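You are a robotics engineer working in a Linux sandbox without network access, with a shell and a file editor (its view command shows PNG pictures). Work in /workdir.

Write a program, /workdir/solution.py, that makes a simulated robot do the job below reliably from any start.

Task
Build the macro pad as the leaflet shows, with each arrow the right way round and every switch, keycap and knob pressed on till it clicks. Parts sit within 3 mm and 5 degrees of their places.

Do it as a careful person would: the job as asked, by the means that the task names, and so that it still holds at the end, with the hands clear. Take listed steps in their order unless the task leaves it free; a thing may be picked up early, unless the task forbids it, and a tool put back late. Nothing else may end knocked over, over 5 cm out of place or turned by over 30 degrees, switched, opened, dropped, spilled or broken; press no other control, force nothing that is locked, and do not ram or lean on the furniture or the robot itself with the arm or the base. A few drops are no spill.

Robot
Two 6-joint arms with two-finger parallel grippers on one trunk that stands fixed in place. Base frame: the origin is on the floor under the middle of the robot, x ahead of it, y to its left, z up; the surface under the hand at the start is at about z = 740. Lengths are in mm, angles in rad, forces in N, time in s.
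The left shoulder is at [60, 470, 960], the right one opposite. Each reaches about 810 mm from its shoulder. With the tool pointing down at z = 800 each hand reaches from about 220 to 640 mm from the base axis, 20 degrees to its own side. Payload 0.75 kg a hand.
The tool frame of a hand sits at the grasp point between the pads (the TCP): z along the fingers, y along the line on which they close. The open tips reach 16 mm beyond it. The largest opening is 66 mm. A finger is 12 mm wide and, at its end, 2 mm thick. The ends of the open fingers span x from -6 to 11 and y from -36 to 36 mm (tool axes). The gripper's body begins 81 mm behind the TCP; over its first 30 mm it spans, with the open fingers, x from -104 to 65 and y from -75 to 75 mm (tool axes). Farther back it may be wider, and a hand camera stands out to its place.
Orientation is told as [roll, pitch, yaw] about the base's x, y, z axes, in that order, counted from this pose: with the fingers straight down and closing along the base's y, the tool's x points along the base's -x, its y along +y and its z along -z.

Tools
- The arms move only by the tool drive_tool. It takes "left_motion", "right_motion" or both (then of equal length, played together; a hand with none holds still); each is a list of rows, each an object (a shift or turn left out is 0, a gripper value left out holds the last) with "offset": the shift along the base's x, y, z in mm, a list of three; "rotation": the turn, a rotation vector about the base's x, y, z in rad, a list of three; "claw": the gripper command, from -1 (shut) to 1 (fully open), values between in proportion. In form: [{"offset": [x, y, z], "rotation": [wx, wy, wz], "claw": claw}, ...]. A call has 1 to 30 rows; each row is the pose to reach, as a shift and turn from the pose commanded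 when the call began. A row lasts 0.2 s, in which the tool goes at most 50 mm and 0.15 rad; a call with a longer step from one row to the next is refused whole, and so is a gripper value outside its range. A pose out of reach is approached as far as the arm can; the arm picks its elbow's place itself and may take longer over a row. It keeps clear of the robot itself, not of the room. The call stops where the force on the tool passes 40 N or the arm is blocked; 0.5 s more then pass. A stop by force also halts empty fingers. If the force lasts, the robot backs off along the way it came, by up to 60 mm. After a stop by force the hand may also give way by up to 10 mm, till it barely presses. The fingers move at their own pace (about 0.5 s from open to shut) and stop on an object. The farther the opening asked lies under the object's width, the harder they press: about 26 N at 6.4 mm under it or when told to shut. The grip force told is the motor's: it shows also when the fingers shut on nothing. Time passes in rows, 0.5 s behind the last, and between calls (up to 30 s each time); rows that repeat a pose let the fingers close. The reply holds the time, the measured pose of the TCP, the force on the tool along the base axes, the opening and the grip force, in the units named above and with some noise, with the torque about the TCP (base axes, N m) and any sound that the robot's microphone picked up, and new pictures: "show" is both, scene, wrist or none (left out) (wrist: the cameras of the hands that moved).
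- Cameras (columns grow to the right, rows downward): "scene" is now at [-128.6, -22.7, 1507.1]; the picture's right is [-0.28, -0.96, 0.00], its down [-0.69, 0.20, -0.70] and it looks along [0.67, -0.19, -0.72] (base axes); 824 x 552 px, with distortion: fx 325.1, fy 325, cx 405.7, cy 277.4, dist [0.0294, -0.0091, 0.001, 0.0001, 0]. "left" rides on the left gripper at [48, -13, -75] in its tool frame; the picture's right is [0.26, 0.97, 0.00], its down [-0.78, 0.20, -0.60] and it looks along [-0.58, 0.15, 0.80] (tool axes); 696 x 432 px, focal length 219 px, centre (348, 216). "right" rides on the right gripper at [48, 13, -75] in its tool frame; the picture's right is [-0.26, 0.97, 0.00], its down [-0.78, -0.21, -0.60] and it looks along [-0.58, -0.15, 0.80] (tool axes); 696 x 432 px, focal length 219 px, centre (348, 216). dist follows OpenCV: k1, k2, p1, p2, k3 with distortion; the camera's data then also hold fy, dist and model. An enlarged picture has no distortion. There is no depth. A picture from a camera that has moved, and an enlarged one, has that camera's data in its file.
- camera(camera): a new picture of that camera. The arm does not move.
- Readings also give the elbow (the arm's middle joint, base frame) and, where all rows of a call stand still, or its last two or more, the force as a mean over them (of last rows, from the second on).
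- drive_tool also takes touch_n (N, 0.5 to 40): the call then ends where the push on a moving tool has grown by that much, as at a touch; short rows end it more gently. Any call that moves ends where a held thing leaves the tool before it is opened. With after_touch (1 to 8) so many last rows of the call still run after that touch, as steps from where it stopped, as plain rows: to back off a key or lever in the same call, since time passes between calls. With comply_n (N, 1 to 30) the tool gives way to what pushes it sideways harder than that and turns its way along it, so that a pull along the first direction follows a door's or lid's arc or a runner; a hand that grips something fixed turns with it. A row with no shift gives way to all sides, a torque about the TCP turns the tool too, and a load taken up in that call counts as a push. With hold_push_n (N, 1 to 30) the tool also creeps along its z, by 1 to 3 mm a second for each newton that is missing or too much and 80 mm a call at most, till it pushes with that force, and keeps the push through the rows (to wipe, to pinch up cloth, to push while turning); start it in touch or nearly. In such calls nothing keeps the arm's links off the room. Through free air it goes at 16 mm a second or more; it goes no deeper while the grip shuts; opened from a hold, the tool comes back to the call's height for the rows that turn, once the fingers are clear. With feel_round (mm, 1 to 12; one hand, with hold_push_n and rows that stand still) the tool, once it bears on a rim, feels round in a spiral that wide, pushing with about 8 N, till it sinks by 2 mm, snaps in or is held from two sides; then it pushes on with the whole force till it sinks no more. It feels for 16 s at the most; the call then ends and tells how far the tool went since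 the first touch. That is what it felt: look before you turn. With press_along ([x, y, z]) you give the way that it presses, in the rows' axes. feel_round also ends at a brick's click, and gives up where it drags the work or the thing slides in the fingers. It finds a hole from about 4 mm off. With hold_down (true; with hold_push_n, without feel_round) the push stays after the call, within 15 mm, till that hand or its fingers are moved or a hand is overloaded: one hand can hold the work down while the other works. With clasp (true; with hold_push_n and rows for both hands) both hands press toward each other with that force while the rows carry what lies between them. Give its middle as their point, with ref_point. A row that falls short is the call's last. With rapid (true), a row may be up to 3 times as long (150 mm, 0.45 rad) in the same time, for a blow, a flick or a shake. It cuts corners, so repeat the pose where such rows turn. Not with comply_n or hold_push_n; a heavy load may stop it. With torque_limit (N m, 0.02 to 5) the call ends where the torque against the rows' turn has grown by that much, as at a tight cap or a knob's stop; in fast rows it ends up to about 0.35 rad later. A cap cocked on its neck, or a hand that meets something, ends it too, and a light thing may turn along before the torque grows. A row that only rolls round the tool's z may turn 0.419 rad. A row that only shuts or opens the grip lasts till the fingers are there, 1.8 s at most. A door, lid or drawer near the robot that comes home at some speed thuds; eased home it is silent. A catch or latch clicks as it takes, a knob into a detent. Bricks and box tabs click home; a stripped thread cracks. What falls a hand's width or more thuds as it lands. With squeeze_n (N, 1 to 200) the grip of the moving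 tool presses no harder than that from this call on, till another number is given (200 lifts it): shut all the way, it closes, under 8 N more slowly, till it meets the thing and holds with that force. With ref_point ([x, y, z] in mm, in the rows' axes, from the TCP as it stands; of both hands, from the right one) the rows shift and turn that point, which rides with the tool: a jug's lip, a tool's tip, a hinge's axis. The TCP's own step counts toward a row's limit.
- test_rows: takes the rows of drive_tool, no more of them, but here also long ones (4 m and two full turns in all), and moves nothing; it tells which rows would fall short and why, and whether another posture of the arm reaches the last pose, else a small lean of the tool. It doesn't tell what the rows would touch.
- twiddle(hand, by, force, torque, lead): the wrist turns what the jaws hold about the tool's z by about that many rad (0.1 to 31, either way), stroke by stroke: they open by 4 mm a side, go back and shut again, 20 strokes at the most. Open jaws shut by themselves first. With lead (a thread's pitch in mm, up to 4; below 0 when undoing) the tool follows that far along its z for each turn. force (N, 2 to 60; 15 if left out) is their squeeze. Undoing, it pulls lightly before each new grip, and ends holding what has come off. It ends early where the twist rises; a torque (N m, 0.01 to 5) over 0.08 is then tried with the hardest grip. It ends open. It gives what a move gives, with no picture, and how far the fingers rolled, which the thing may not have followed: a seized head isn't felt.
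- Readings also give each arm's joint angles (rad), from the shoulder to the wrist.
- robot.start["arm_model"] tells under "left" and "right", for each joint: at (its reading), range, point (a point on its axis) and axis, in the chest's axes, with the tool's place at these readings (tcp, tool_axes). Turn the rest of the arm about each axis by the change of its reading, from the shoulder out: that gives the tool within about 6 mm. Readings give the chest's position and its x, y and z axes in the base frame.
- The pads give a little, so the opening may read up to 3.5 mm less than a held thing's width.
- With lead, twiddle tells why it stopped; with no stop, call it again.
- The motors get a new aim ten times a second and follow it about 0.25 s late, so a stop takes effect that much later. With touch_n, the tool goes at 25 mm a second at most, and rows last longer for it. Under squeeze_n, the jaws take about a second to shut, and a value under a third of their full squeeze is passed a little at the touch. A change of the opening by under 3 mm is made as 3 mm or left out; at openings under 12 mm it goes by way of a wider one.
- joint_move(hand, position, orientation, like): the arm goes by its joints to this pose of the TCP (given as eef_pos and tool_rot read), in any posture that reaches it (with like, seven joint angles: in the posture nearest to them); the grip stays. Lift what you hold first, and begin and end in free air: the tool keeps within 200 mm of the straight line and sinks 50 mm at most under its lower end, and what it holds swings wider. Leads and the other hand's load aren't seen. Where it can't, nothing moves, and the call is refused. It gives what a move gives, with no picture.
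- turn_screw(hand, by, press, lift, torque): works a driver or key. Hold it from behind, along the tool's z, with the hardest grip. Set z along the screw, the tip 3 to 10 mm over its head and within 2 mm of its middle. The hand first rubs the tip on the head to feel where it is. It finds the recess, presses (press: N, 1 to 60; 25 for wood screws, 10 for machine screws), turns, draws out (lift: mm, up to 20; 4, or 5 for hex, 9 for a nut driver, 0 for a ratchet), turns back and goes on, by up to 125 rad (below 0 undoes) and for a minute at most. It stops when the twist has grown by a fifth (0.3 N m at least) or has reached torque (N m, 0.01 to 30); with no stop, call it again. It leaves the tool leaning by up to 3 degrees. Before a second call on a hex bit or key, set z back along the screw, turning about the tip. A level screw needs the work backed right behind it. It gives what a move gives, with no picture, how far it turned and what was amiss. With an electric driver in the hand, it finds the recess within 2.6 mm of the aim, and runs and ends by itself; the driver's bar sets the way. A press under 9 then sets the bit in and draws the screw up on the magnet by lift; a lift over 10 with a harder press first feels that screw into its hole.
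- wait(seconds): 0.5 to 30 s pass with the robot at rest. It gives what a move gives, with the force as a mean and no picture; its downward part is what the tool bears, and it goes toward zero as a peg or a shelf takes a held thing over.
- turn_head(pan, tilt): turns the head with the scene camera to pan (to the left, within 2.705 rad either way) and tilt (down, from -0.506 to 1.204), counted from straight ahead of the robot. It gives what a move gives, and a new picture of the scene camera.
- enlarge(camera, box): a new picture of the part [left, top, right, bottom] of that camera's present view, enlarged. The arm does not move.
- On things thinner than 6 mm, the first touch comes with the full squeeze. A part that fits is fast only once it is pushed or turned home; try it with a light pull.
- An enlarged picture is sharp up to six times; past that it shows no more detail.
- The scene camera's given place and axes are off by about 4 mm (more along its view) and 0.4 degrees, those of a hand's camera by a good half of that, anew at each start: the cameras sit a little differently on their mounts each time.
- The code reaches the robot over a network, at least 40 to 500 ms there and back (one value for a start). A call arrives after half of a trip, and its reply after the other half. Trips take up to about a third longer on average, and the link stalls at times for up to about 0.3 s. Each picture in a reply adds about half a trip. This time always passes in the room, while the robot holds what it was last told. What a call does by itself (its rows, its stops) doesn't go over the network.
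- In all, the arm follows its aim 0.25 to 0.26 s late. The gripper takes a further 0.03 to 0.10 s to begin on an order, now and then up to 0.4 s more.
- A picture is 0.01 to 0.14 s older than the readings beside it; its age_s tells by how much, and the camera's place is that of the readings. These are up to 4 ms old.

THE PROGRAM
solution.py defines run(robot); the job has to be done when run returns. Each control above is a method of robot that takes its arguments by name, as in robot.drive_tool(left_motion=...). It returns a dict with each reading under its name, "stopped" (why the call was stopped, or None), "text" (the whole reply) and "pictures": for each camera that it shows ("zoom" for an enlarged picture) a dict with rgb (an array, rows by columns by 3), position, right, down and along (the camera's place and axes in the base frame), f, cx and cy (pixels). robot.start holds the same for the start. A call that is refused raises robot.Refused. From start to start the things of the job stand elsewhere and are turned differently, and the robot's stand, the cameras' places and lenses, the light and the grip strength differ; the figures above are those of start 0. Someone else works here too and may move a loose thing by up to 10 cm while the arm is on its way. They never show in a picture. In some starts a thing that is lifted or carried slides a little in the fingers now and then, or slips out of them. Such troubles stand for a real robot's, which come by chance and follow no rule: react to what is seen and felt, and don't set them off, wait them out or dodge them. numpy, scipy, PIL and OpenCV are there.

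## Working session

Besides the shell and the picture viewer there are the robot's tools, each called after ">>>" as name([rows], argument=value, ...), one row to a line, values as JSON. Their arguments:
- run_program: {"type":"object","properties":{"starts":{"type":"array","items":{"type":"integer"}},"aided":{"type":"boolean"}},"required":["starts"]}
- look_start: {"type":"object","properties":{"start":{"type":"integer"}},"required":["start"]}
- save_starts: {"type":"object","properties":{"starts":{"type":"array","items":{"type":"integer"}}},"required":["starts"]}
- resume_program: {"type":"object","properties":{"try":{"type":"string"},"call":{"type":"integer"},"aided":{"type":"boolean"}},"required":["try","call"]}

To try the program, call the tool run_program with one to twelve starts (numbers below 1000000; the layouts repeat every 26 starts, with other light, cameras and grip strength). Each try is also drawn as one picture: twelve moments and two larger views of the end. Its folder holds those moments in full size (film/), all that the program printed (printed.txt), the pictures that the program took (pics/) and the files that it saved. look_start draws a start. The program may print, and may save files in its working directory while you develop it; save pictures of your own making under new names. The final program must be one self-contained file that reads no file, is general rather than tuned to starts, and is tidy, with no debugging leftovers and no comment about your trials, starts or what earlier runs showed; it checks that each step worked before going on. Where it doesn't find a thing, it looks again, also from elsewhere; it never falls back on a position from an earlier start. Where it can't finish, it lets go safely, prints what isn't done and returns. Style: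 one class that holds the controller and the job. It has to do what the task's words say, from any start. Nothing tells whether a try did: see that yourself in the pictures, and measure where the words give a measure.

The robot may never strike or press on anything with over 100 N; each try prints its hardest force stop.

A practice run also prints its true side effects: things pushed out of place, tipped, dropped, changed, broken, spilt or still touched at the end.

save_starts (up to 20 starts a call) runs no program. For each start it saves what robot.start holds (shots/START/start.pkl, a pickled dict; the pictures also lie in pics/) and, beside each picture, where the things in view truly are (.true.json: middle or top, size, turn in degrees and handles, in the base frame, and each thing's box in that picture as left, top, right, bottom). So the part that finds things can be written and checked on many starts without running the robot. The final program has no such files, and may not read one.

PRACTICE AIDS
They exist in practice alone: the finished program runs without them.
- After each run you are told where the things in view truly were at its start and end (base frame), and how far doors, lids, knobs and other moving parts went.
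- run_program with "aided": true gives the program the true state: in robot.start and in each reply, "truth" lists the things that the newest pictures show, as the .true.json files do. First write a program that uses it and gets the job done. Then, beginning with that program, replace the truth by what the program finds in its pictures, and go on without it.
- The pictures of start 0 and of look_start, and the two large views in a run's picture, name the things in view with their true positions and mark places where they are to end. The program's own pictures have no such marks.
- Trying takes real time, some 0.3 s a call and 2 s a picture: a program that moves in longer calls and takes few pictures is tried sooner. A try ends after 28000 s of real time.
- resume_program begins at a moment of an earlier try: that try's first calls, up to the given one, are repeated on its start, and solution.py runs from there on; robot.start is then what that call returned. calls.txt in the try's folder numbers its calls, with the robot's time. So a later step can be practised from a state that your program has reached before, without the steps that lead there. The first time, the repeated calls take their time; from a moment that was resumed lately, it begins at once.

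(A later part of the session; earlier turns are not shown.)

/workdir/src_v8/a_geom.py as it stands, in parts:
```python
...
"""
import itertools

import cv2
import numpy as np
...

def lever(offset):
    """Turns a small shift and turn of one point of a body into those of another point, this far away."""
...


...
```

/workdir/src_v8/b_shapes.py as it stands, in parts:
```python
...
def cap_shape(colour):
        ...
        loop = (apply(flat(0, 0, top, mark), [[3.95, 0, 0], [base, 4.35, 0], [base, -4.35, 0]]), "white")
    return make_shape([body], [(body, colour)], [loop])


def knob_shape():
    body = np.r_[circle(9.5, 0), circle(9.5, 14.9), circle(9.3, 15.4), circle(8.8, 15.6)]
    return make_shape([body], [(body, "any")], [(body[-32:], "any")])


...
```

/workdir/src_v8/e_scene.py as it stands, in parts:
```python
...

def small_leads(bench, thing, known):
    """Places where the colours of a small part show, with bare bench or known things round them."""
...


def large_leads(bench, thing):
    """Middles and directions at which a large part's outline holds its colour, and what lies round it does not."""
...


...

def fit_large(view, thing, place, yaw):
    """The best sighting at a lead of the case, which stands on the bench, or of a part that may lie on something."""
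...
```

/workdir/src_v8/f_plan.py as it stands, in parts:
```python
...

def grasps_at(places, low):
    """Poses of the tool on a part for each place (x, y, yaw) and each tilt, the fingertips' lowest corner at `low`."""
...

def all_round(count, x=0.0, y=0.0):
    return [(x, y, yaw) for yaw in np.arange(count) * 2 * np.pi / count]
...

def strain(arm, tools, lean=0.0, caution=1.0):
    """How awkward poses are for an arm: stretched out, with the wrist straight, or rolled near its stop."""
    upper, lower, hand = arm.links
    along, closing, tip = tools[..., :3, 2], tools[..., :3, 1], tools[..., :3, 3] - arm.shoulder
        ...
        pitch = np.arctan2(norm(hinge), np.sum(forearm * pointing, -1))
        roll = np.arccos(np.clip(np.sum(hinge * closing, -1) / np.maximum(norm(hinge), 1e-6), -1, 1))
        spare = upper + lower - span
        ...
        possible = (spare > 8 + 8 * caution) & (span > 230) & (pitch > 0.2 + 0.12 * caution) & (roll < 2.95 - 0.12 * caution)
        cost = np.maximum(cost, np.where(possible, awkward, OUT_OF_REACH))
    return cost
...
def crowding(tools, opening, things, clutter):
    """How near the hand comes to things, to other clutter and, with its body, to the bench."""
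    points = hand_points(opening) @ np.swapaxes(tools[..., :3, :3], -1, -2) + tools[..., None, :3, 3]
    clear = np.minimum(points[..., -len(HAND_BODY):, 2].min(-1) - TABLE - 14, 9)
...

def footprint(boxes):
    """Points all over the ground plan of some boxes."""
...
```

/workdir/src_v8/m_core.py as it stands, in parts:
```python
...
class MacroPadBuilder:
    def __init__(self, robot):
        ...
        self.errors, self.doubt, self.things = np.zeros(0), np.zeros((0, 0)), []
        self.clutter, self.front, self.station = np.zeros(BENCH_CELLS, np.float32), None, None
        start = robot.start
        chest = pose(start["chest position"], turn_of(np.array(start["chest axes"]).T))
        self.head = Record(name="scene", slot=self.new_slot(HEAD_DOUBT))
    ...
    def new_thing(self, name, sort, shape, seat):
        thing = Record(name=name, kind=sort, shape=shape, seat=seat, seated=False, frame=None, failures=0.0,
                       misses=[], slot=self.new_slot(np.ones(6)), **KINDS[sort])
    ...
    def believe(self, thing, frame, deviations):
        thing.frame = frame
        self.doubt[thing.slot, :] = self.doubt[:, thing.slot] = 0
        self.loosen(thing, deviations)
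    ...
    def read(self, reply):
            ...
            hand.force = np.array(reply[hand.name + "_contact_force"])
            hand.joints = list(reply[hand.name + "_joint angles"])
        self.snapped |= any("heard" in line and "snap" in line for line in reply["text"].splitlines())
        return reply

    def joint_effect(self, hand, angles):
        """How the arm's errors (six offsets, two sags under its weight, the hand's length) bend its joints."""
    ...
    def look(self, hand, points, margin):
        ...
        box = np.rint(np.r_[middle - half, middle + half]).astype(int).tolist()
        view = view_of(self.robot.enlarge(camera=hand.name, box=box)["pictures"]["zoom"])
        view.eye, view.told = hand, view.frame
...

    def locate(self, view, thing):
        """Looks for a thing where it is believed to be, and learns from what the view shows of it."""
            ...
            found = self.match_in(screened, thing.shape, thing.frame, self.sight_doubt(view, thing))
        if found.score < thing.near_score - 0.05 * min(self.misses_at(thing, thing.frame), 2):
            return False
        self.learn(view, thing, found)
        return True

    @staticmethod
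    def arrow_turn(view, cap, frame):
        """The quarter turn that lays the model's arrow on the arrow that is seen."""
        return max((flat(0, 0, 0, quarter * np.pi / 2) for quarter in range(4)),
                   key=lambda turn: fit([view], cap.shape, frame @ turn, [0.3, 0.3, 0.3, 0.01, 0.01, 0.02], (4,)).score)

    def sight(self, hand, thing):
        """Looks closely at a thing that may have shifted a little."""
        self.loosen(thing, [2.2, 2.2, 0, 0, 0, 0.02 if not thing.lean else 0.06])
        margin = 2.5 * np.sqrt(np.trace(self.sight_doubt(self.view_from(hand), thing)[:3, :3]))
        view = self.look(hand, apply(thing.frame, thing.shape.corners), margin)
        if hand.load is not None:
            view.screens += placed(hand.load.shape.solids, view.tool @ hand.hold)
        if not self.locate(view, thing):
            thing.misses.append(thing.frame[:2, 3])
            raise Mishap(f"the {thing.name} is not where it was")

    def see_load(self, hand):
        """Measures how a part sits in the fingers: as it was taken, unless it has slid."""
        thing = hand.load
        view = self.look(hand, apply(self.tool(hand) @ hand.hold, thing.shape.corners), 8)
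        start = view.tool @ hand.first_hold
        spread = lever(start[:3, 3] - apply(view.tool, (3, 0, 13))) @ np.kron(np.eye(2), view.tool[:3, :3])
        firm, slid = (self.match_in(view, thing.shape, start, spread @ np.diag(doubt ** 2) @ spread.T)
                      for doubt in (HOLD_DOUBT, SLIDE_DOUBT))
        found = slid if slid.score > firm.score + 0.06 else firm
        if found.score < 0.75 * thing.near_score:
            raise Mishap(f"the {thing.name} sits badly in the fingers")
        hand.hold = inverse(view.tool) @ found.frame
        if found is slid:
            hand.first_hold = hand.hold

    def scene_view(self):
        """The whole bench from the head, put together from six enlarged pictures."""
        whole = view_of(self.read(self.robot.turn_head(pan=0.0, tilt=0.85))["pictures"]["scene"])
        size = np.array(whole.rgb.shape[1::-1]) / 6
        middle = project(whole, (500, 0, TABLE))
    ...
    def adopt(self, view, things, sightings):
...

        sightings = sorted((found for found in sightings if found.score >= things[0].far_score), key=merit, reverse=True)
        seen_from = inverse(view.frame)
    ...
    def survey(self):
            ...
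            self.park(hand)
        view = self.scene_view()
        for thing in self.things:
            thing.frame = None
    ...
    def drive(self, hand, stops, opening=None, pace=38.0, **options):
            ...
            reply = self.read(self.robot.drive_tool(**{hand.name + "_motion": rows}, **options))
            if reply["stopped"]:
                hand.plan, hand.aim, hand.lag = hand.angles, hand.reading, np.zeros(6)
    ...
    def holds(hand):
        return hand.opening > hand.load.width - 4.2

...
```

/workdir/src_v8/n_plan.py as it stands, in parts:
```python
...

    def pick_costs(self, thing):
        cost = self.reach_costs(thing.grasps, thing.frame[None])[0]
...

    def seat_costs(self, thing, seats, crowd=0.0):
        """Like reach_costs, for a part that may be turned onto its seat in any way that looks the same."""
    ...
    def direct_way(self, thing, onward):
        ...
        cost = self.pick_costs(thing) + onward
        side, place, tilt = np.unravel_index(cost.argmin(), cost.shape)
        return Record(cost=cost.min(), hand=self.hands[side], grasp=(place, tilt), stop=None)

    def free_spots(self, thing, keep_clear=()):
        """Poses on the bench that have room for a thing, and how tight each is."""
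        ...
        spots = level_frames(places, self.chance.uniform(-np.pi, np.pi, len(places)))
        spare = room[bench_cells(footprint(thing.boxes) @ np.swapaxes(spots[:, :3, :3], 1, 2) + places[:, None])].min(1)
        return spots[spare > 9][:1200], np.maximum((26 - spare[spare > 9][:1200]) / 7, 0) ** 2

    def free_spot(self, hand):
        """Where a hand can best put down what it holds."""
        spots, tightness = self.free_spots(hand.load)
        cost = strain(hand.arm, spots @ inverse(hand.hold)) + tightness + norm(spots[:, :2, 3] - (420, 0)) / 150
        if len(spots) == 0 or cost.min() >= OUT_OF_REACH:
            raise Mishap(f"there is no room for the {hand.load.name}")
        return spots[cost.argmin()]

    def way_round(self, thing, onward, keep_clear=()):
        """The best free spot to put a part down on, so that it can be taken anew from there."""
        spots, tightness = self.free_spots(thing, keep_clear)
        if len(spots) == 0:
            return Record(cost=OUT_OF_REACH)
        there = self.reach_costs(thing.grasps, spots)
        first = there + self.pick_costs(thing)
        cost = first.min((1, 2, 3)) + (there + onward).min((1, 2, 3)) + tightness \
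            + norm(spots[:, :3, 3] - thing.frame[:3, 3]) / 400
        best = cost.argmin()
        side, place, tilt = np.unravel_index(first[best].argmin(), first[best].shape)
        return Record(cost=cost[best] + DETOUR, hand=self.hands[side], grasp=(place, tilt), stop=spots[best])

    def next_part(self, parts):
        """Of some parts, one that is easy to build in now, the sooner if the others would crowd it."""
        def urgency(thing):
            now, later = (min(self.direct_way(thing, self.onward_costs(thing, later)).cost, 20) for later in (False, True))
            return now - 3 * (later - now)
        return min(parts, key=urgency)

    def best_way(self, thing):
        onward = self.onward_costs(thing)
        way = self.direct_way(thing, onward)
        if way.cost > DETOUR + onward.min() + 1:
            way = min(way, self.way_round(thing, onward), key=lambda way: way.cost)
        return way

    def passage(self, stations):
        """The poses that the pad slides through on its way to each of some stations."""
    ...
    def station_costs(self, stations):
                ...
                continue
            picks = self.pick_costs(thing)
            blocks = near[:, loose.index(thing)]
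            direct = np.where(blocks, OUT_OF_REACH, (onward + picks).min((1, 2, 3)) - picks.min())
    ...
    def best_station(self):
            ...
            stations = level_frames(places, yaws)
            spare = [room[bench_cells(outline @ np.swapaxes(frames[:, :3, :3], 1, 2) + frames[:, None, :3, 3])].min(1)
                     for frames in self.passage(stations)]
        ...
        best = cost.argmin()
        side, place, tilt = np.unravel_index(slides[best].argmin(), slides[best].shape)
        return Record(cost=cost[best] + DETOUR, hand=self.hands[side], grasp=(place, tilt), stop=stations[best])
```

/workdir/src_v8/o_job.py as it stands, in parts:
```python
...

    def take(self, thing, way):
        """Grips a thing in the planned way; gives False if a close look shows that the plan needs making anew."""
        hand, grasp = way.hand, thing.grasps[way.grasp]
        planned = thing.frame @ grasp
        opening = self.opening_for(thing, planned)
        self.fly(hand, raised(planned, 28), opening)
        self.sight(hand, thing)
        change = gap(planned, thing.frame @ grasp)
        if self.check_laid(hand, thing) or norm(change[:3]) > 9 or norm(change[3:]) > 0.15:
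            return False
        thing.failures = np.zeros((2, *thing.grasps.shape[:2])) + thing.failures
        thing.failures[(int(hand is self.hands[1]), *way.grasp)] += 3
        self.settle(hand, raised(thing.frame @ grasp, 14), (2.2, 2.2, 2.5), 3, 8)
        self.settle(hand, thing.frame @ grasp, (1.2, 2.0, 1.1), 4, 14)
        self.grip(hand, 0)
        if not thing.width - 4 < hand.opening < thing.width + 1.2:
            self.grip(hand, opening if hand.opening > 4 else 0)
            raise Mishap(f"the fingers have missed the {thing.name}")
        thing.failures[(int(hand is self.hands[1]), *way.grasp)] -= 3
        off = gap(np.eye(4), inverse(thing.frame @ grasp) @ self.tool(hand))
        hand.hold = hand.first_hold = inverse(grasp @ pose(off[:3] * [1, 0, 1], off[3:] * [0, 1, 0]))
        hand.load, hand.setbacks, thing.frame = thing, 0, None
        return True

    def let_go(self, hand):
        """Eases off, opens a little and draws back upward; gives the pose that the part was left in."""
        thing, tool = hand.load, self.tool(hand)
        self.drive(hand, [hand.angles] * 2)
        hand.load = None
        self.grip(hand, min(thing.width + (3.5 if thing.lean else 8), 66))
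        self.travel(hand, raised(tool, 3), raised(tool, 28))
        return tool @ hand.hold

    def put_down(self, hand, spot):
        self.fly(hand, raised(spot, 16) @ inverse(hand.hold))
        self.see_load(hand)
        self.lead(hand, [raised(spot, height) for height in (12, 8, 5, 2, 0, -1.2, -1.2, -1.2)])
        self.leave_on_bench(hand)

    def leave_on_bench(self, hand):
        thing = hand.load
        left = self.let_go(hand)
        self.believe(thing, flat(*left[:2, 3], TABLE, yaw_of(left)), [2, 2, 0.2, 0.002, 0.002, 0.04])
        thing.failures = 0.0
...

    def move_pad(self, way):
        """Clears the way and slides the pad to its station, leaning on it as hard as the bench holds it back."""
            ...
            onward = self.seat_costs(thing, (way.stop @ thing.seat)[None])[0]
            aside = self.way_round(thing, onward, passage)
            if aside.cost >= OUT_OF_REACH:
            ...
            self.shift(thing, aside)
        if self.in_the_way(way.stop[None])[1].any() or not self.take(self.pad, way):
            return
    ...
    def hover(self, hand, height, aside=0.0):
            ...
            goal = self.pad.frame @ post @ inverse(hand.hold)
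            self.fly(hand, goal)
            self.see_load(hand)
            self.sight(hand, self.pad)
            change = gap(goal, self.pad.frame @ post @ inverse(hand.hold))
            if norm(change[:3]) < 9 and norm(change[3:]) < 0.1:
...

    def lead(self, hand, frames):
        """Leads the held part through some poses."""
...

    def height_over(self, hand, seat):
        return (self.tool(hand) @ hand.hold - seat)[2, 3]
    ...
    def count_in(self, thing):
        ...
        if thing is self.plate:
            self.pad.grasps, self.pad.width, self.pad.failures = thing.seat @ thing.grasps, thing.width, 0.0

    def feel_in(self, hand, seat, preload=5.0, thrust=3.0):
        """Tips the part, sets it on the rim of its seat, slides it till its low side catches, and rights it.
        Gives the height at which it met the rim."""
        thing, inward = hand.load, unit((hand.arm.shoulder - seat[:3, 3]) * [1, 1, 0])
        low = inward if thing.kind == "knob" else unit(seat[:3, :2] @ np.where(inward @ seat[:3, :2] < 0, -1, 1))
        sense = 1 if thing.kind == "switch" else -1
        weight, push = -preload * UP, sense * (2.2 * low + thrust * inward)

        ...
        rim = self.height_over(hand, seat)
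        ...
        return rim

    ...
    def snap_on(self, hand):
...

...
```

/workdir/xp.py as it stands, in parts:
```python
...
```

```bash
cd /workdir; cat > tmp/p1.py <<'E'
import sys;sys.path.insert(0,'/workdir')
from ed import *
# ---- geometry
sub('src/a_geom.py','import itertools\n','import contextlib\nimport itertools\n')
sub('src/a_geom.py','''def lever(offset):''','''def shifted(poses, offsets):
    """Many poses, each after a shift along the base axes."""
    result = np.array(poses)
    result[..., :3, 3] += offsets
    return result


def apply_each(poses, points):
    return np.asarray(points, float) @ np.swapaxes(poses[..., :3, :3], -1, -2) + poses[..., None, :3, 3]


def lever(offset):''')
# ---- shapes
sub('src/b_shapes.py','''    return make_shape([body], [(body, colour)], [loop])''','''    return make_shape([body], [(body, colour)], [loop, (rectangle(14.2, 14.2, 0), "any")])''')
sub('src/b_shapes.py','''[(body[-32:], "any")])''','''[(body[-32:], "any"), (circle(3.3, 0), "any")])''')
# ---- scene
between('src/e_scene.py','def small_leads','def large_leads','''def small_merits(bench, thing, upright):
    """How much of a small part's colours shows round each cell; an upright switch shows its red stem."""
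    grey = tinted(bench, "grey", 0.14) & (bench.light < 0.2) & ~bench.wood
    stems = cv2.dilate(share_within(bench.seen & (bench.tint[..., 0] > 0.42) & (bench.tint[..., 1] > -0.45), 4), disc(6))
    if thing.kind == "switch":
        return share_within(grey, 8) * np.minimum(8 * stems, 1) if upright else share_within(bench.seen & (bench.light < -0.7) & ~tinted(bench, "case", 0.2), 8)
    if thing.name == "silver":
        return share_within(grey, 8) * (stems < 0.03)
    return share_within(tinted(bench, thing.name, 0.3), 8)


def small_leads(bench, thing, known):
    """Places where an upright small part's colours show, with bare bench or known things round them."""
    apart = share_within(bench.wood | known, 26, 18) > 0.65
    return peaks_of(bench, small_merits(bench, thing, True) * apart * ~known, 0.3, 12, 14)


def stray_leads(bench, thing, known, near):
    """Small patches of a part's colours, wherever they lie; those near a place come first."""
    merit = small_merits(bench, thing, False) * ~known
    merit = np.maximum(merit - 2 * share_within(merit > 0.3, 26, 18), 0)
    distance = norm(bench_points(np.moveaxis(np.indices(BENCH_CELLS), 0, -1), 0)[..., :2] - near[:2])
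    return peaks_of(bench, merit * (merit > 0.2) / (1 + distance / 150), 0, 3, 24)


''')
sub('src/e_scene.py','def fit_large(','''def fit_stray(view, thing, place, reach):
    """The best sighting of a small part that may lie in any way within `reach` mm of a place."""
    spins = np.arange(1 if thing.kind == "knob" else 4) * np.pi / 8
    starts = [pose(place) @ flat(0, 0, 0, heading) @ pose(turn=(0, tilt, 0)) @ flat(*-thing.boxes[0, :3], spin)
              for tilt in np.linspace(0, np.pi, 9) for spin in spins
              for heading in np.linspace(0, 2 * np.pi, max(round(16 * np.sin(tilt)), 4), endpoint=False)]
    scale = view.f / norm(place - view.frame[:3, 3])
    results = [fit([view], thing.shape, start, [6, 6, 6, 0.3, 0.3, 0.3], (12, 8, 5, 3))
               for start in search(view, thing.shape, starts, reach * scale, 3, 16)]
    return max(results, key=lambda found: (found.score - 0.25) * found.count, default=Record(score=0.0))


def fit_large(''')
# ---- plan helpers
between('src/f_plan.py','def grasps_at','def all_round','''def grasp_pose(x, y, z, yaw, tilt, lean=0.0):
    """The tool's pose with the spot between its fingertips at a place; it tilts about the line on which they close."""
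    return flat(x, y, z, yaw) @ pose(turn=(0, tilt, 0)) @ pose(turn=(lean, 0, 0)) @ DOWNWARD @ flat(-3, 0, 2.5 - FINGERTIP)


def grasps_at(places, low):
    """Poses of the tool on a part for each place (x, y, yaw) and each tilt, the fingertips' lowest corner at `low`."""
    return np.array([[grasp_pose(x, y, low + 4.6 * abs(np.sin(tilt)) + 2.5 * np.cos(tilt), yaw, tilt) for tilt in TILTS]
                     for x, y, yaw in places])


''')
sub('src/f_plan.py','''

def strain(''','''ROUGH = np.array(list(itertools.product((0, 3), np.arange(48) * np.pi / 24, TILTS, (0, -0.2, 0.2))))
ROUGH_GRASPS = np.array([grasp_pose(0, 0, *values) for values in ROUGH])
ROUGH_COSTS = norm(ROUGH / (3, np.inf, 0.5, 0.14)) ** 2
TILTED_TOOLS = np.array([grasp_pose(0, 0, 0, 0, tilt) for tilt in TILTS])
RIGHTING = 15.0


def strain(''')
between('src/f_plan.py','        roll = np.arccos','        cost = np.maximum(cost','''        roll, twist = (np.arccos(np.clip(np.sum(hinge * axis, -1) / np.maximum(norm(hinge), 1e-6), -1, 1))
                       for axis in (closing, np.cross(UP, outward)))
        spare = upper + lower - span
        awkward = np.maximum((80 - spare) / 30, 0) ** 2 + np.maximum((0.65 - pitch) / 0.18, 0) ** 2 + (roll / 3) ** 2
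        possible = (spare > 8 + 8 * caution) & (span > 230) & (pitch > 0.2 + 0.12 * caution) \\
            & (roll < 2.95 - 0.12 * caution) & (twist < 2.0)
''')
sub('src/f_plan.py','hand_points(opening) @ np.swapaxes(tools[..., :3, :3], -1, -2) + tools[..., None, :3, 3]','apply_each(tools, hand_points(opening))')
sub('src/f_plan.py','def footprint(','''def middle_of(thing, frame):
    return apply(frame, thing.boxes[0, :3])


def footprint(''')
# ---- core
sub('src/m_core.py','''        self.clutter, self.front, self.station = np.zeros(BENCH_CELLS, np.float32), None, None
''','''        self.clutter, self.front, self.station = np.zeros(BENCH_CELLS, np.float32), None, None
        self.overview, self.failed_grasps, self.last_places, self.upset = None, [], {}, set()
''')
sub('src/m_core.py','frame=None, failures=0.0,','frame=None, checked=False,')
sub('src/m_core.py','''        thing.frame = frame
        self.doubt[thing.slot, :]''','''        thing.frame, thing.checked = frame, False
        self.doubt[thing.slot, :]''')
sub('src/m_core.py','''            hand.joints = list(reply[hand.name + "_joint angles"])
        self.snapped''','''            hand.joints = list(reply[hand.name + "_joint angles"])
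        return self.listen(reply)

    def listen(self, reply):
        self.snapped''')
sub('src/m_core.py','view_of(self.robot.enlarge(camera=hand.name, box=box)["pictures"]["zoom"])','view_of(self.listen(self.robot.enlarge(camera=hand.name, box=box))["pictures"]["zoom"])')
sub('src/m_core.py','''        self.learn(view, thing, found)
        return True
''','''        self.learn(view, thing, found)
        thing.misses = [place for place in thing.misses if norm(place - thing.frame[:2, 3]) >= 12]
        return True
''')
sub('src/m_core.py','''as it was taken, unless it has slid."""''','''as it was taken, unless it has slid. Tells if it could."""''')
sub('src/m_core.py','''            raise Mishap(f"the {thing.name} sits badly in the fingers")
        hand.hold = inverse(view.tool) @ found.frame
        if found is slid:
            hand.first_hold = hand.hold
''','''            return False
        hand.hold = inverse(view.tool) @ found.frame
        if found is slid:
            hand.first_hold = hand.hold
        return True

    def look_down(self, place, distance, margin):
        """An enlarged picture of a place, by the hand that can best look down on it from a distance."""
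        options = []
        for hand in self.hands:
            tools = ROUGH_GRASPS[(ROUGH[:, 0] == 0) & (ROUGH[:, 3] == 0)]
            cameras = tools @ hand.mount
            tools = shifted(tools, place - apply_each(cameras, [distance * UP])[:, 0])
            cost = strain(hand.arm, tools) + crowding(tools, 66, self.lying(), self.clutter) + 6 * cameras[:, 2, 2]
            options.append(Record(cost=cost.min(), hand=hand, tool=tools[cost.argmin()]))
        best = min(options, key=lambda option: option.cost)
        if best.cost > OUT_OF_REACH / 2:
            return None
        self.fly(best.hand, best.tool, 66)
        return self.look(best.hand, np.array([place]), margin)

    def inspect(self, thing, place):
        """Looks closely at a place for a small part that may lie there in any way; tells if it is there."""
        thing.frame = None
        view = self.look_down(place, 165, 30)
        found = view and fit_stray(self.screened(view, thing, place), thing, place, 20)
        if not found or found.score < thing.near_score:
            thing.misses.append(place[:2])
            return False
        sight, depth = unit(found.frame[:3, 3] - view.frame[:3, 3]), TABLE - apply(found.frame, thing.shape.corners)[:, 2].min()
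        frame = moved(found.frame, sight * depth / sight[2] * (depth > -7))
        if depth > -7 and tilt_of(frame) < 0.25:
            self.believe(thing, flat(*frame[:2, 3], TABLE, yaw_of(frame)), [2, 2, 0.2, 0.002, 0.002, 0.1])
        else:
            self.believe(thing, frame, [2, 2, 1.5, 0.08, 0.08, 0.08])
        thing.checked = True
        return True

    def search_for(self, thing, everywhere):
        """Follows up the traces of a missing part in the head's view, and then in views of the hands' cameras."""
        posts = [(x, y, TABLE) for x in (620, 380) for y in (-140, 140, -330, 330)] * everywhere
        near = self.last_places.get(thing.name, np.array([450.0, 0.0]))
        posts.sort(key=lambda post: norm(post[:2] - near[:2]))
        for view in itertools.chain([self.overview], (self.look_down(np.array(post), 300, 115) for post in posts)):
            if view and view is not self.overview:
                self.find_things(view)
            if view and thing.lean and thing.frame is None:
                bench = bench_map(view, TABLE + 8)
                others = [(other, self.pad.frame @ other.seat if other.seated else other.frame) for other in self.things
                          if other.lean and (other.frame is not None or other.seated and self.pad.frame is not None)]
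                known = covered(view, bench.height, [apply(frame, other.shape.corners) for other, frame in others])
                for place, _ in stray_leads(bench, thing, known, near):
                    above = on_level(view, project(view, place), TABLE + CASE_RIM + 6)
                    on_pad = self.pad.frame is not None and distance_to(apply(inverse(self.pad.frame), above), self.pad.boxes) < 9
                    if thing.frame is None:
                        self.inspect(thing, above if on_pad else place)
            if thing.frame is not None:
                return
''')
sub('src/m_core.py','if found.score >= things[0].far_score)','if merit(found) >= things[0].far_score)')
sub('src/m_core.py','''        view = self.scene_view()
        for thing''','''        view = self.overview = self.scene_view()
        for thing''')
sub('src/m_core.py','return hand.opening > hand.load.width - 4.2','return hand.opening > 0.5 * hand.load.width')
sub('src/m_core.py','''            if reply["stopped"]:''','''            if hand.load is not None:
                self.last_places[hand.load.name] = self.tool(hand)[:3, 3]
            if reply["stopped"]:''')
# ---- planner
between('src/n_plan.py','    def pick_costs','    def seat_costs','''    def hindrance(self, thing, tools, opening):
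        """What speaks against grasps on a part where it lies: too little room, or that such a grasp has failed."""
        cost = crowding(tools, opening, self.lying(thing), self.clutter)
        for failed in self.failed_grasps:
            cost = cost + 4 * np.exp(-np.sum(((tools - failed) / (0.4, 0.4, 0.4, 20)) ** 2, (-1, -2)))
        return cost

    def pick_costs(self, thing):
        cost = self.reach_costs(thing.grasps, thing.frame[None])[0] + OUT_OF_REACH * (tilt_of(thing.frame) > (0.3 if thing.lean else 1))
        return cost + self.hindrance(thing, thing.frame @ thing.grasps, min(thing.width + 11, 66))

    def opening_for(self, thing, tool, width):
        """How wide to open for a grasp: the wider the safer, as far as there is room."""
        openings = np.minimum(width + np.array([18, 14, 11]), 66)
        costs = [crowding(tool, opening, self.lying(thing), self.clutter) for opening in openings]
        return openings[np.argmin(np.add(costs, (0, 0.5, 1)))]

    def way_of(self, thing, costs, total, stop=None):
        """The cheapest hand and grasp of a table of costs; `stop` is where the thing is put down on the bench."""
        side, place, tilt = np.unravel_index(costs.argmin(), costs.shape)
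        return Record(cost=total, hand=self.hands[side], grasp=thing.grasps[place, tilt], width=thing.width, stop=stop, rough=False)

''')
between('src/n_plan.py','        side, place, tilt = np.unravel_index(cost.argmin(), cost.shape)','    def free_spots','''        return self.way_of(thing, cost, cost.min())

''')
sub('src/n_plan.py','room[bench_cells(footprint(thing.boxes) @ np.swapaxes(spots[:, :3, :3], 1, 2) + places[:, None])]','room[bench_cells(apply_each(spots, footprint(thing.boxes)))]')
sub('src/n_plan.py','room[bench_cells(outline @ np.swapaxes(frames[:, :3, :3], 1, 2) + frames[:, None, :3, 3])]','room[bench_cells(apply_each(frames, outline))]')
between('src/n_plan.py','    def free_spot(','    def way_round','''    def free_spot(self, hand):
        """The pose in which a hand can best leave what it holds on the bench, as upright as it can turn it."""
        thing, rests = hand.load, []
        points = np.r_[apply(hand.hold, thing.shape.corners), hand_points(hand.opening) + 1.5 * UP]
        for tool in TILTED_TOOLS:
            tool = flat(0, 0, 0, -yaw_of(tool @ hand.hold)) @ tool
            rests.append(moved(tool, -np.r_[middle_of(thing, tool @ hand.hold)[:2], apply(tool, points)[:, 2].min()]))
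        spots, tightness = self.free_spots(thing)
        tools = spots[:, None] @ np.array(rests)
        tilts = np.array([tilt_of(tool @ hand.hold) for tool in rests])
        distance = norm(spots[:, :2, 3] - hand.arm.shoulder[:2])
        cost = strain(hand.arm, tools) + RIGHTING * tilts + (tightness + ((distance - 460) / 70) ** 2)[:, None]
        best = np.argsort(cost, None)[:80]
        tools = tools.reshape(-1, 4, 4)[best]
        cost = cost.ravel()[best] + crowding(tools, hand.opening + 6, self.lying(), self.clutter)
        if len(cost) == 0 or cost.min() >= OUT_OF_REACH:
            raise Mishap(f"there is no room for the {thing.name}")
        return tools[cost.argmin()] @ hand.hold

    def rough_way(self, thing):
        """The best grip from any side round the middle of a small part that has toppled or is hard to get at."""
        tools = shifted(ROUGH_GRASPS, middle_of(thing, thing.frame))
        lowest = apply_each(tools, hand_points(thing.width + 14))[..., 2].min(1)
        tools = shifted(tools, np.outer(np.maximum(TABLE + 1.2 - lowest, 0), UP))
        widths = np.ptp(tools[:, :3, 1] @ apply(thing.frame, thing.shape.corners).T, axis=1)
        upright = (thing.frame[:3, 2] @ tools[:, :3, :3] @ TILTED_TOOLS[:, 2, :3].T).max(1)
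        cost = ROUGH_COSTS + RIGHTING * np.arccos(np.minimum(upright, 1)) + np.maximum(widths - thing.width, 0) / 1.5 \\
            + self.hindrance(thing, tools, thing.width + 14) + [strain(hand.arm, tools) for hand in self.hands]
        side, best = np.unravel_index(cost.argmin(), cost.shape)
        return Record(cost=cost.min() + DETOUR, hand=self.hands[side], grasp=inverse(thing.frame) @ tools[best],
                      width=widths[best], stop=None, rough=True)

''')
between('src/n_plan.py','        side, place, tilt = np.unravel_index(first[best]','    def passage','''        return self.way_of(thing, first[best], cost[best] + DETOUR, spots[best])

    @staticmethod
    def astray(thing):
        """Whether a small part lies otherwise than upright on the bench."""
        return thing.lean > 0 and (tilt_of(thing.frame) > 0.2 or thing.frame[2, 3] > TABLE + 7)

    def next_part(self, parts):
        """Of some parts, one that is astray, or else easy to build in now, the sooner if the others would crowd it."""
        def urgency(thing):
            now, later = (min(self.direct_way(thing, self.onward_costs(thing, later)).cost, 20) for later in (False, True))
            return now - 3 * (later - now) - 100 * self.astray(thing)
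        return min(parts, key=urgency)

    def best_way(self, thing, onward, keep_clear=()):
        """The cheapest of the ways to bring a part nearer to its seat."""
        ways = [] if keep_clear else [self.direct_way(thing, onward)]
        if keep_clear or ways[0].cost > DETOUR + onward.min() + 1:
            ways.append(self.way_round(thing, onward, keep_clear))
            if thing.lean:
                ways.append(self.rough_way(thing))
                ways[-1].cost += min(onward.min(), 50) + 4
        return min(ways, key=lambda way: way.cost)

''')
sub('src/n_plan.py','''        side, place, tilt = np.unravel_index(slides[best].argmin(), slides[best].shape)
        return Record(cost=cost[best] + DETOUR, hand=self.hands[side], grasp=(place, tilt), stop=stations[best])''','''        return self.way_of(self.pad, slides[best], cost[best] + DETOUR, stations[best])''')
sub('src/n_plan.py','''            picks = self.pick_costs(thing)
''','''            picks = np.minimum(self.pick_costs(thing), OUT_OF_REACH)
''')
# ---- job
between('src/o_job.py','    def take(','    def move_pad','''    def take(self, thing, way):
        """Grips a thing in the planned way; gives False if a close look shows that the plan needs making anew."""
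        hand, planned = way.hand, thing.frame @ way.grasp
        opening = self.opening_for(thing, planned, way.width)
        self.failed_grasps.append(planned)
        self.fly(hand, raised(planned, 28), opening)
        self.failed_grasps.pop()
        self.sight(hand, thing)
        goal = thing.frame @ way.grasp
        change = gap(planned, goal)
        if self.check_laid(hand, thing) or norm(change[:3]) > 9 or norm(change[3:]) > 0.15:
            return False
        self.failed_grasps.append(goal)
        self.settle(hand, raised(goal, 14), (2.2, 2.2, 2.5), 3, 8)
        self.settle(hand, goal, (1.2, 2.0, 1.1), 4, 14)
        self.grip(hand, 0)
        if not 0.55 * thing.width < hand.opening < way.width + 1.2:
            self.grip(hand, opening if hand.opening > 4 else 0)
            raise Mishap(f"the fingers have missed the {thing.name}")
        self.failed_grasps.pop()
        off = gap(np.eye(4), inverse(goal) @ self.tool(hand))
        hand.hold = hand.first_hold = inverse(way.grasp @ pose(off[:3] * [1, 0, 1], off[3:] * [0, 1, 0]))
        hand.load, hand.setbacks, thing.frame = thing, 0, None
        return True

    def let_go(self, hand):
        """Eases off, opens a little and draws back upward; gives the pose that the part was left in."""
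        thing, tool = hand.load, self.tool(hand)
        self.drive(hand, [hand.angles] * 2)
        hand.load = None
        self.grip(hand, min(hand.opening + (5 if thing.lean else 9), 66))
        self.travel(hand, raised(tool, 3), raised(tool, 28))
        return tool @ hand.hold

    def put_down(self, hand, spot=None):
        """Leaves what a hand holds on a spot of the bench, or else wherever that is easy."""
        tool = (self.free_spot(hand) if spot is None else spot) @ inverse(hand.hold)
        self.fly(hand, raised(tool, 16))
        if spot is not None and self.see_load(hand):
            tool = spot @ inverse(hand.hold)
        self.travel(hand, *[raised(tool, height) for height in (12, 8, 5, 2, 0, -1.2)])
        self.leave_on_bench(hand)

    def leave_on_bench(self, hand):
        thing = hand.load
        left = self.let_go(hand)
        self.believe(thing, flat(*middle_of(thing, left)[:2], TABLE, yaw_of(left)), [2, 2, 0.2, 0.002, 0.002, 0.04])

    def shift(self, thing, way):
        """Moves a part to a free spot of the bench."""
        if way.cost >= OUT_OF_REACH:
            self.station = None
            raise Mishap(f"the {thing.name} is out of reach")
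        if self.take(thing, way):
            if way.rough:
                self.upset.add(thing.name)
            self.put_down(way.hand, way.stop)

''')
between('src/o_job.py','            aside = self.way_round','        if self.in_the_way(way.stop[None])[1].any()','''            self.shift(thing, self.best_way(thing, onward, passage))
''')
sub('src/o_job.py','''            self.fly(hand, goal)
            self.see_load(hand)
''','''            self.fly(hand, goal)
            if not self.see_load(hand):
                raise Mishap(f"the {hand.load.name} sits badly in the fingers")
''')
between('src/o_job.py','    def lead(','    def height_over','')
sub('src/o_job.py','self.pad.grasps, self.pad.width, self.pad.failures = thing.seat @ thing.grasps, thing.width, 0.0','self.pad.grasps, self.pad.width = thing.seat @ thing.grasps, thing.width')
between('src/o_job.py','    def feel_in(','        thing, inward','''    def feel_in(self, hand, seat):
        """Tips the part, sets it on the rim of its seat, slides it till its low side catches, and rights it."""
''')
sub('src/o_job.py','-preload * UP, sense * (2.2 * low + thrust * inward)','-5 * UP, sense * (2.2 * low + 1.2 * inward)')
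sub('src/o_job.py','        rim = self.height_over(hand, seat)\n','')
sub('src/o_job.py','        return rim\n','')
between('src/o_job.py','            rim = self.feel_in','                self.let_go(hand)\n                if not','''            self.feel_in(hand, seat)
            if self.follow_down(hand, seat) < 7:
                self.press(hand, (7, 14) if thing.kind == "knob" else (7, 14, 20))
            if self.snapped or thing.kind != "cap" and self.height_over(hand, seat) < 0.55 * thing.drop:
''')
between('src/o_job.py','    def advance(',None,'''    def find(self, parts):
        """Gives those of some parts whose places are known, after a search for the pad and for any that is missing."""
        for everywhere in (False, True):
            for thing in {thing.name: thing for thing in [self.pad] + parts if thing.frame is None}.values():
                if self.overview is not None:
                    self.search_for(thing, everywhere)
            found = [thing for thing in parts if thing.frame is not None]
            self.overview = None
            if found and self.pad.frame is not None:
                return found
            if not everywhere:
                self.survey()
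        raise Mishap(f"the {(self.pad if found else parts[0]).name} is not to be seen")

    def advance(self, thing):
        """Does the next thing that brings a part nearer to its seat."""
        if thing.lean and thing.name in self.upset and not thing.checked:
            if not self.inspect(thing, middle_of(thing, thing.frame)):
                raise Mishap(f"the {thing.name} is not where it was")
            return
        way = self.best_way(thing, self.onward_costs(thing))
        direct = way.stop is None and not way.rough and way.cost < OUT_OF_REACH
        unsettled = self.station is None or norm(gap(self.station, self.pad.frame) * [1, 1, 0, 0, 0, 120]) > 15
        if unsettled and not self.astray(thing) and (thing.lean or not direct or way.cost > 1.5 * DETOUR):
            slide = self.best_station()
            if slide.cost < self.station_costs(self.pad.frame[None])[0]:
                return self.move_pad(slide)
            self.station = self.pad.frame
        if not direct:
            self.shift(thing, way)
        elif self.take(thing, way):
            self.build_in(way.hand)

    def draw_back(self, hand):
        if hand.load is self.pad:
            self.let_go(hand)
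        if hand.load is not None and not self.holds(hand):
            self.upset.add(hand.load.name)
            hand.load = None
        if not hand.parked:
            self.travel(hand, self.tool(hand), raised(self.tool(hand), 30))
            self.reset_aim(hand)

    def recover(self, parts):
        """Draws the hands back, takes a fresh look, and goes on with what a hand still holds."""
        for hand in self.hands:
            self.draw_back(hand)
        self.survey()
        for hand in self.hands:
            if hand.load is not None:
                hand.setbacks += 1
                if hand.setbacks == 1 and hand.load in parts and self.pad.frame is not None and self.seat_for(hand)[1] < 15:
                    self.build_in(hand)
                else:
                    self.put_down(hand)

    def build(self):
        """Works through the leaflet's steps, and gives up after too many mishaps in a row."""
        mishaps, ready, shaken, thing = Counter(), False, False, self.pad
        while self.remaining() and mishaps[len(self.remaining())] < 8:
            parts = next(parts for parts in ([part for part in step if not part.seated] for step in self.steps) if parts)
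            try:
                if shaken:
                    self.recover(parts)
                    shaken = False
                elif not ready:
                    self.prepare()
                    ready = True
                else:
                    thing = self.next_part(self.find(parts))
                    self.advance(thing)
            except (Mishap, self.robot.Refused) as mishap:
                print(f"Trouble: {mishap}")
                mishaps[len(self.remaining())] += 1
                self.upset.add(thing.name)
                shaken = True

    def finish(self):
        """Puts down what the hands still hold, takes them away, and tells what is not done."""
        for hand in self.hands:
            with contextlib.suppress(Mishap, self.robot.Refused):
                if hand.load is not None:
                    self.draw_back(hand)
                if hand.load is not None:
                    self.put_down(hand)
            with contextlib.suppress(Mishap, self.robot.Refused):
                self.park(hand)
        left = ", ".join(thing.name for thing in self.remaining())
        print(f"Not built in: {left}" if left else "The macro pad is built.")

    def run(self):
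        try:
            self.build()
        finally:
            self.finish()
''')
sub('src/a_geom.py','import itertools\n','import itertools\nfrom collections import Counter\n')
E
python3 tmp/p1.py && cat src/[a-z]_*.py > tmp/whole.py && python3 -m pyflakes tmp/whole.py 2>&1 | head; python3 -m py_compile tmp/whole.py
```

```text
python3.13: No module named pyflakes
```

```bash
cd /workdir; cat > tmp/p2.py <<'E'
import sys;sys.path.insert(0,'/workdir')
from ed import *
sub('src/e_scene.py','0, 3, 24)','0, 8, 24)')
between('src/m_core.py','    def search_for(','    def scene_view','''    def follow_leads(self, view, thing, near):
        """Inspects the patches of a small part's colour that a view shows, on the bench or on the pad."""
        bench = bench_map(view, TABLE + 8)
        others = [(other, self.pad.frame @ other.seat if other.seated else other.frame) for other in self.things
                  if other.lean and (other.frame is not None or other.seated and self.pad.frame is not None)]
        known = covered(view, bench.height, [apply(frame, other.shape.corners) for other, frame in others])
        leads = []
        for place, merit in stray_leads(bench, thing, known, near):
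            above = on_level(view, project(view, place), TABLE + CASE_RIM + 6)
            if self.pad.frame is not None and distance_to(apply(inverse(self.pad.frame), above), self.pad.boxes) < 9:
                place = above
            leads.append((merit / (1 + 3 * self.misses_at(thing, pose(place))), place))
        return any(self.inspect(thing, place) for _, place in sorted(leads, key=lambda lead: -lead[0])[:3])

    def search_for(self, thing, everywhere):
        """Looks for a missing thing in the head's last view, and then all over the bench with the hands' cameras."""
        near = self.last_places.get(thing.name, np.array([450.0, 0.0, TABLE]))
        if thing.lean and self.follow_leads(self.overview, thing, near) or not everywhere:
            return
        for post in sorted(itertools.product((380, 620), (-330, -120, 120, 330), [TABLE]), key=lambda post: norm(post - near)):
            view = self.look_down(np.array(post), 300, 115)
            if view:
                self.find_things(view)
                if thing.frame is not None or thing.lean and self.follow_leads(view, thing, near):
                    return

''')
sub('src/m_core.py','''    def locate(self, view, thing):''','''    def confirms(self, found, thing, frame):
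        return found.score >= thing.near_score - 0.05 * min(self.misses_at(thing, frame), 2)

    def locate(self, view, thing):''')
sub('src/m_core.py','if found.score < thing.near_score - 0.05 * min(self.misses_at(thing, thing.frame), 2):','if not self.confirms(found, thing, thing.frame):')
sub('src/m_core.py','if not found or found.score < thing.near_score:','if not found or not self.confirms(found, thing, pose(place)):')
# harness
between('xp.py','    def take(s,t,w):','    def see_load','''    def take(s,t,w):
        T=t.frame@w.grasp
        log(s.at(),'take',t.name,w.hand.name,'ROUGH' if w.rough else '','tool tilt',round(np.pi-tilt_of(T),2),'lean',round(T[2,1],2),'cost',round(w.cost,1),'at',t.frame[:3,3].round(),round(np.degrees(yaw_of(t.frame))),'tilt',round(np.degrees(tilt_of(t.frame))),'stop',None if w.stop is None else (w.stop[:2,3].round(),round(np.degrees(yaw_of(w.stop)))))
        return super().take(t,w)
    def true_of(s,t,p):
        c=[x for x in s.robot.truth or [] if {'switch':'key switch','cap':t.name+' keycap','knob':t.name+' knob'}.get(t.kind,t.kind) in x['name']]
        c=min(c,key=lambda x:norm(np.array(x['centre'][:2])-p[:2]),default=None)
        return c and (c['centre'],c.get('tilt'),c.get('yaw'))
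    def look_down(s,place,d,m):
        s.seen=super().look_down(place,d,m);return s.seen
    def inspect(s,t,place):
        r=super().inspect(t,place);v=s.seen
        log(s.at(),'inspect',t.name,place.round(),r,r and (middle_of(t,t.frame).round().tolist(),round(np.degrees(tilt_of(t.frame)))),'true',s.true_of(t,place))
        if v:
            v=s.screened(v,t,place);pickle.dump(dict(jpg=cv2.imencode('.png',v.rgb)[1],frame=v.frame,f=v.f,middle=v.middle,screens=v.screens,name=t.name,kind=t.kind,place=place,true=s.true_of(t,place),found=t.frame),open(f'insp_{s.robot.n:04d}.pkl','wb'))
        return r
    def free_spot(s,h):
        f=super().free_spot(h);log(s.at(),'free spot',f[:3,3].round(),'tilt',round(np.degrees(tilt_of(f))));return f
''')
sub('xp.py',"first=h.first_hold;super().see_load(h);log('    load',deg(gap(first,h.hold)),'SLID' if h.first_hold is not first else '')","first=h.first_hold;r=super().see_load(h);log('    load',deg(gap(first,h.hold)),'SLID' if h.first_hold is not first else '','' if r else 'BAD');return r")
sub('xp.py',"s.tries+=[","s.tries=getattr(s,'tries',[])+[")
sub('xp.py',"    except StopIteration: pass\n","    except StopIteration: pass\n    except Exception:\n        import traceback;print(traceback.format_exc()[-900:])\n")
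sub('xp.py',"def run(robot):\n    s=XP(Spy(robot))","def run(robot):\n    s=globals().get('XQ',XP)(Spy(robot))")
E
python3 tmp/p2.py; cat > e19.py <<'E'
class XQ(XP):
    "topples some parts on the table, then stands them up again"
    def toss(s,h,place,turn,height):
        t=h.load;now=np.array([tilt_of(T@h.hold) for T in TILTED_TOOLS]);k=np.argmin(np.abs(now-turn))
        tools=shifted(level_frames(np.zeros((24,3)),np.arange(24)*np.pi/12)@TILTED_TOOLS[k],np.r_[place[:2],height])
        s.fly(h,tools[np.argmin(strain(h.arm,tools))]);log(s.at(),'TOSS',t.name,place.round(),round(np.degrees(now[k])))
        s.last_places[t.name]=s.tool(h)[:3,3];h.load=None;s.grip(h,50);s.upset.add(t.name)
    def build(s):
        s.prepare();s.chance=np.random.default_rng(int(s.pad.frame[0,3]*100))
        pool=[t for t in s.lying() if t.lean and s.pick_costs(t).min()<5];s.chance.shuffle(pool)
        for kind in ('switch','cap','knob','cap','switch'):
            t=next((t for t in s.lying() if t.kind==kind and not s.astray(t) and s.pick_costs(t)[:,:,[0,1,9,10]].min()<9),None)
            if t is None: continue
            try:
                c=s.pick_costs(t);c[:,:,2:9]+=100;w=s.way_of(t,c,0)
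                if not s.take(t,w) and not s.take(t,w): continue
                s.toss(w.hand,s.free_spot(w.hand)[:3,3],s.chance.uniform(0.9,1.5),TABLE+s.chance.uniform(25,60))
                s.draw_back(w.hand);s.survey()
                alike=[x for x in s.things if x.name==t.name]
                for x in alike:
                    if x.frame is None: s.search_for(x,False)
                seen=[x for x in alike if x.frame is not None]
                t=min(seen,key=lambda x:norm(x.frame[:2,3]-s.last_places[x.name][:2]))
                for k in range(5):
                    if not t.checked and not s.inspect(t,middle_of(t,t.frame)): break
                    if not s.astray(t): break
                    s.shift(t,s.rough_way(t))
            except (Mishap,ValueError) as m:
                log(s.at(),'MISHAP',m);s.recover([])
E
./mk.sh; cat e19.py >> solution.py; python3 -m py_compile solution.py
cat > tmp/t1.py <<'E'
import sys,time;sys.path.insert(0,'/workdir/tmp')
from all import *
for n in (6,11,2,25):
    s,v=state(n)
    for t in s.lying():
        if t.lean and s.pick_costs(t).min()>5:
            t0=time.time();w=s.rough_way(t);T=t.frame@w.grasp
            k=np.argmin(np.abs(ROUGH_GRASPS[:,:3,:3]-T[:3,:3]).sum((1,2)))
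            print(n,t.name,t.frame[:2,3].round(),'reg',s.pick_costs(t).min().round(1),'rough',w.cost.round(1),w.hand.name,ROUGH[k].round(2),'tipz',apply(T,(3,0,16))[2].round(1),'span',norm(wrist_of(w.hand.arm,T)).round(),'w',w.width.round(1),round(time.time()-t0,1))
E
python3 tmp/t1.py
```

```text
6 silver [ 655. -106.] reg 25.5 rough 29.1 right [ 0.    0.   -0.75  0.  ] tipz 748.9 span 583.0 w 19.0 0.5
11 red [578. -57.] reg 5.4 rough 8.9 right [ 0.    0.65 -0.45  0.  ] tipz 743.6 span 573.0 w 20.2 0.5
11 yellow [621. -42.] reg 1000.0 rough 11.5 right [ 0.    0.26 -0.75  0.  ] tipz 744.9 span 578.0 w 20.9 0.5
11 silver [ 569. -121.] reg 12.8 rough 12.5 right [0.   2.62 0.75 0.  ] tipz 745.9 span 572.0 w 18.9 0.5
2 silver [626. -22.] reg 7.7 rough 10.8 right [ 0.    0.92 -0.75  0.  ] tipz 745.9 span 586.0 w 19.0 0.5
25 red [598. -15.] reg 7.7 rough 10.7 right [ 0.    0.26 -0.75  0.  ] tipz 744.9 span 581.0 w 19.3 0.5
25 yellow [610. -61.] reg 8.6 rough 12.1 right [ 0.    0.13 -0.6   0.  ] tipz 744.3 span 586.0 w 20.6 0.5
```

```bash
cd /workdir; cat > tmp/t2.py <<'E'
import sys,time;sys.path.insert(0,'/workdir/tmp')
from all import *
ims=[]
for n in (6,11):
    s,v=state(n);t=s.things[-1]
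    tr=json.load(open(glob.glob(f'/workdir/shots/{n}/pics/*scene*.true.json')[0]))
    tr=tr if isinstance(tr,list) else tr.get('things',tr)
    print([x for x in tr if 'key' not in x['name'] and 'knob' not in x['name']][:8].__repr__()[:300])
    r,c=bench_cells(t.frame[:3,3])
    print(t.frame[:2,3]);print(s.clutter[r+10:r-80:-5,c+15:c-75:-5].astype(int))
    ims.append(cropped(v,t.frame[:3,3]+block(300,260,0,60,-50,-60),5).rgb)
h=max(i.shape[0] for i in ims)
Image.fromarray(np.concatenate([np.pad(i,((0,h-i.shape[0]),(0,0),(0,0))) for i in ims],1)).save('tmp/m.png')
E
python3 tmp/t2.py
```

```text
[{'name': 'macro pad case', 'centre': [474.0, 110.0, 750.0], 'size': [139.0, 76.0, 21.0], 'yaw': 139.0, 'tilt': 0, 'foot_top_z': [740.0, 761.0], 'box': [309, 204, 373, 261]}, {'name': 'switch plate', 'centre': [337.0, -58.0, 756.0], 'size': [124.0, 56.0, 5.0], 'yaw': -90.0, 'tilt': 0, 'foot_top_z': 
[ 655.098 -105.633]
[[ 0  0  0  0  0  0  0  0  0 15 15 15 15 15 15 15 15  0]
 [ 0  0  0  0  0  0  0  0  0 25 25 25 25 25 25 25 20 18]
 [ 0  0  0  0  0  0  0  0  0 35 30 30 30 30 30 30 20 18]
 [ 0  0  0  0  0  0  0  0  0 45 40 40 40 40 40 40 20 18]
 [ 0  0  0  0  0  0  0  0  0 55 50 50 50 50 50 50 20 15]
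 [ 0  0  0  0  0  0  0  0 60 60 60 60 60 60 60 50 25 60]
 [ 0  0  0  0  0  0  0  0 70 70 70 70 70 62 70 50 35 70]
 [ 0  0  0  0  0  0  0  0 77 77 77 77 72 62 77 50 45 75]
 [ 0  0  0  0  0  0  0  0 77 77 77 77 72 62 77 55 72 75]
 [ 0  0  0  0  0  0  0  0 77 77 77 77 72 62 77 65 72 75]
 [ 0  0  0  0  0  0  0  0 77 77 77 77 72 62 77 72 72 75]
 [ 0  0  0  0  0  0  0  0 77 77 77 77 72 62 77 72 72 75]
 [ 0  0  0  0  0  0  0  0 77 77 77 77 72 62 77 72 72 75]
 [ 0  0  0  0  0  0  0  0 77 77 77 77 72 62 77 72 72 75]
 [ 0  0  0  0  0  0  0  0 77 77 77 77 72 62 77 72 72 75]
 [ 0  0  0  0  0  0  0  0 77 77 77 77 72 62 77  0  0  0]
 [ 0  0  0  0  0  0  0  0  0  0  0  0  0  0  0  0  0  0]
 [ 0  0  0  0  0  0  0  0  0  0  0  0  0  0  0  0  0  0]]
[{'name': 'macro pad case', 'centre': [507.0, 66.0, 750.0], 'size': [139.0, 76.0, 21.0], 'yaw': 62.0, 'tilt': 0, 'foot_top_z': [740.0, 761.0], 'box': [335, 245, 403, 291]}, {'name': 'switch plate', 'centre': [333.0, -49.0, 756.0], 'size': [124.0, 56.0, 5.0], 'yaw': -73.0, 'tilt': 0, 'foot_top_z': [7
[ 569.068 -121.451]
[[ 0  0  0  0  0  0  0 77 77 77 77 70 77 75 60 75 75 75]
 [ 0  0  0  0  0  0  0 77 77 77 77 70 77 70 72 75 75 75]
 [ 0  0  0  0  0  0  0 77 77 77 77 70 77 75 72 75 75 75]
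 [ 0  0  0  0  0  0  0 77 77 77 77 70 77 75 72 75 75 75]
 [ 0  0  0  0  0  0  0 77 77 77 77 70 77 75 72 75 75 75]
 [ 0  0  0  0  0  0  0 77 77 77 77 70 77 75 72 75 75 75]
 [ 0  0  0  0  0  0  0 77 77 77 77 70 77 75  0 75 75 75]
 [ 0  0  0  0  0  0  0  0  0  0  0  0  0  0  0  0  0  0]
 [ 0  0  0  0  0  0  0  0  0  0  0  0  0  0  0  0  0  0]
 [ 0  0  0  0  0  0  0  0  0  0  0  0  0  0  0  0  0  0]
 [ 0  0  0  0  0  0  0  0  0  0  0  0  0  0  0  0  0  0]
 [ 0  0  0  0  0  0  0  0  0  0  0  0  0  0  0  0  0  0]
 [ 0  0  0  0  0  0  0  0  0  0  0  0  0  0  0  0  0  0]
 [ 0  0  0  0  0  0  0  0  0  0  0  0  0 12 12 12  0  0]
 [ 0  0  0  0  0  0  0  0  0  0 12 12 12 12 12 12 12 12]
 [ 0  0  0  0  0  0  0  0  0  0  0  0 12 15 15 12  0  0]
 [ 0  0  0  0  0  0  0  0  0  0  0  0  0  0  0  0  0  0]
 [ 0  0  0  0  0  0  0  0  0  0  0  0  0  0  0  0  0  0]]
```

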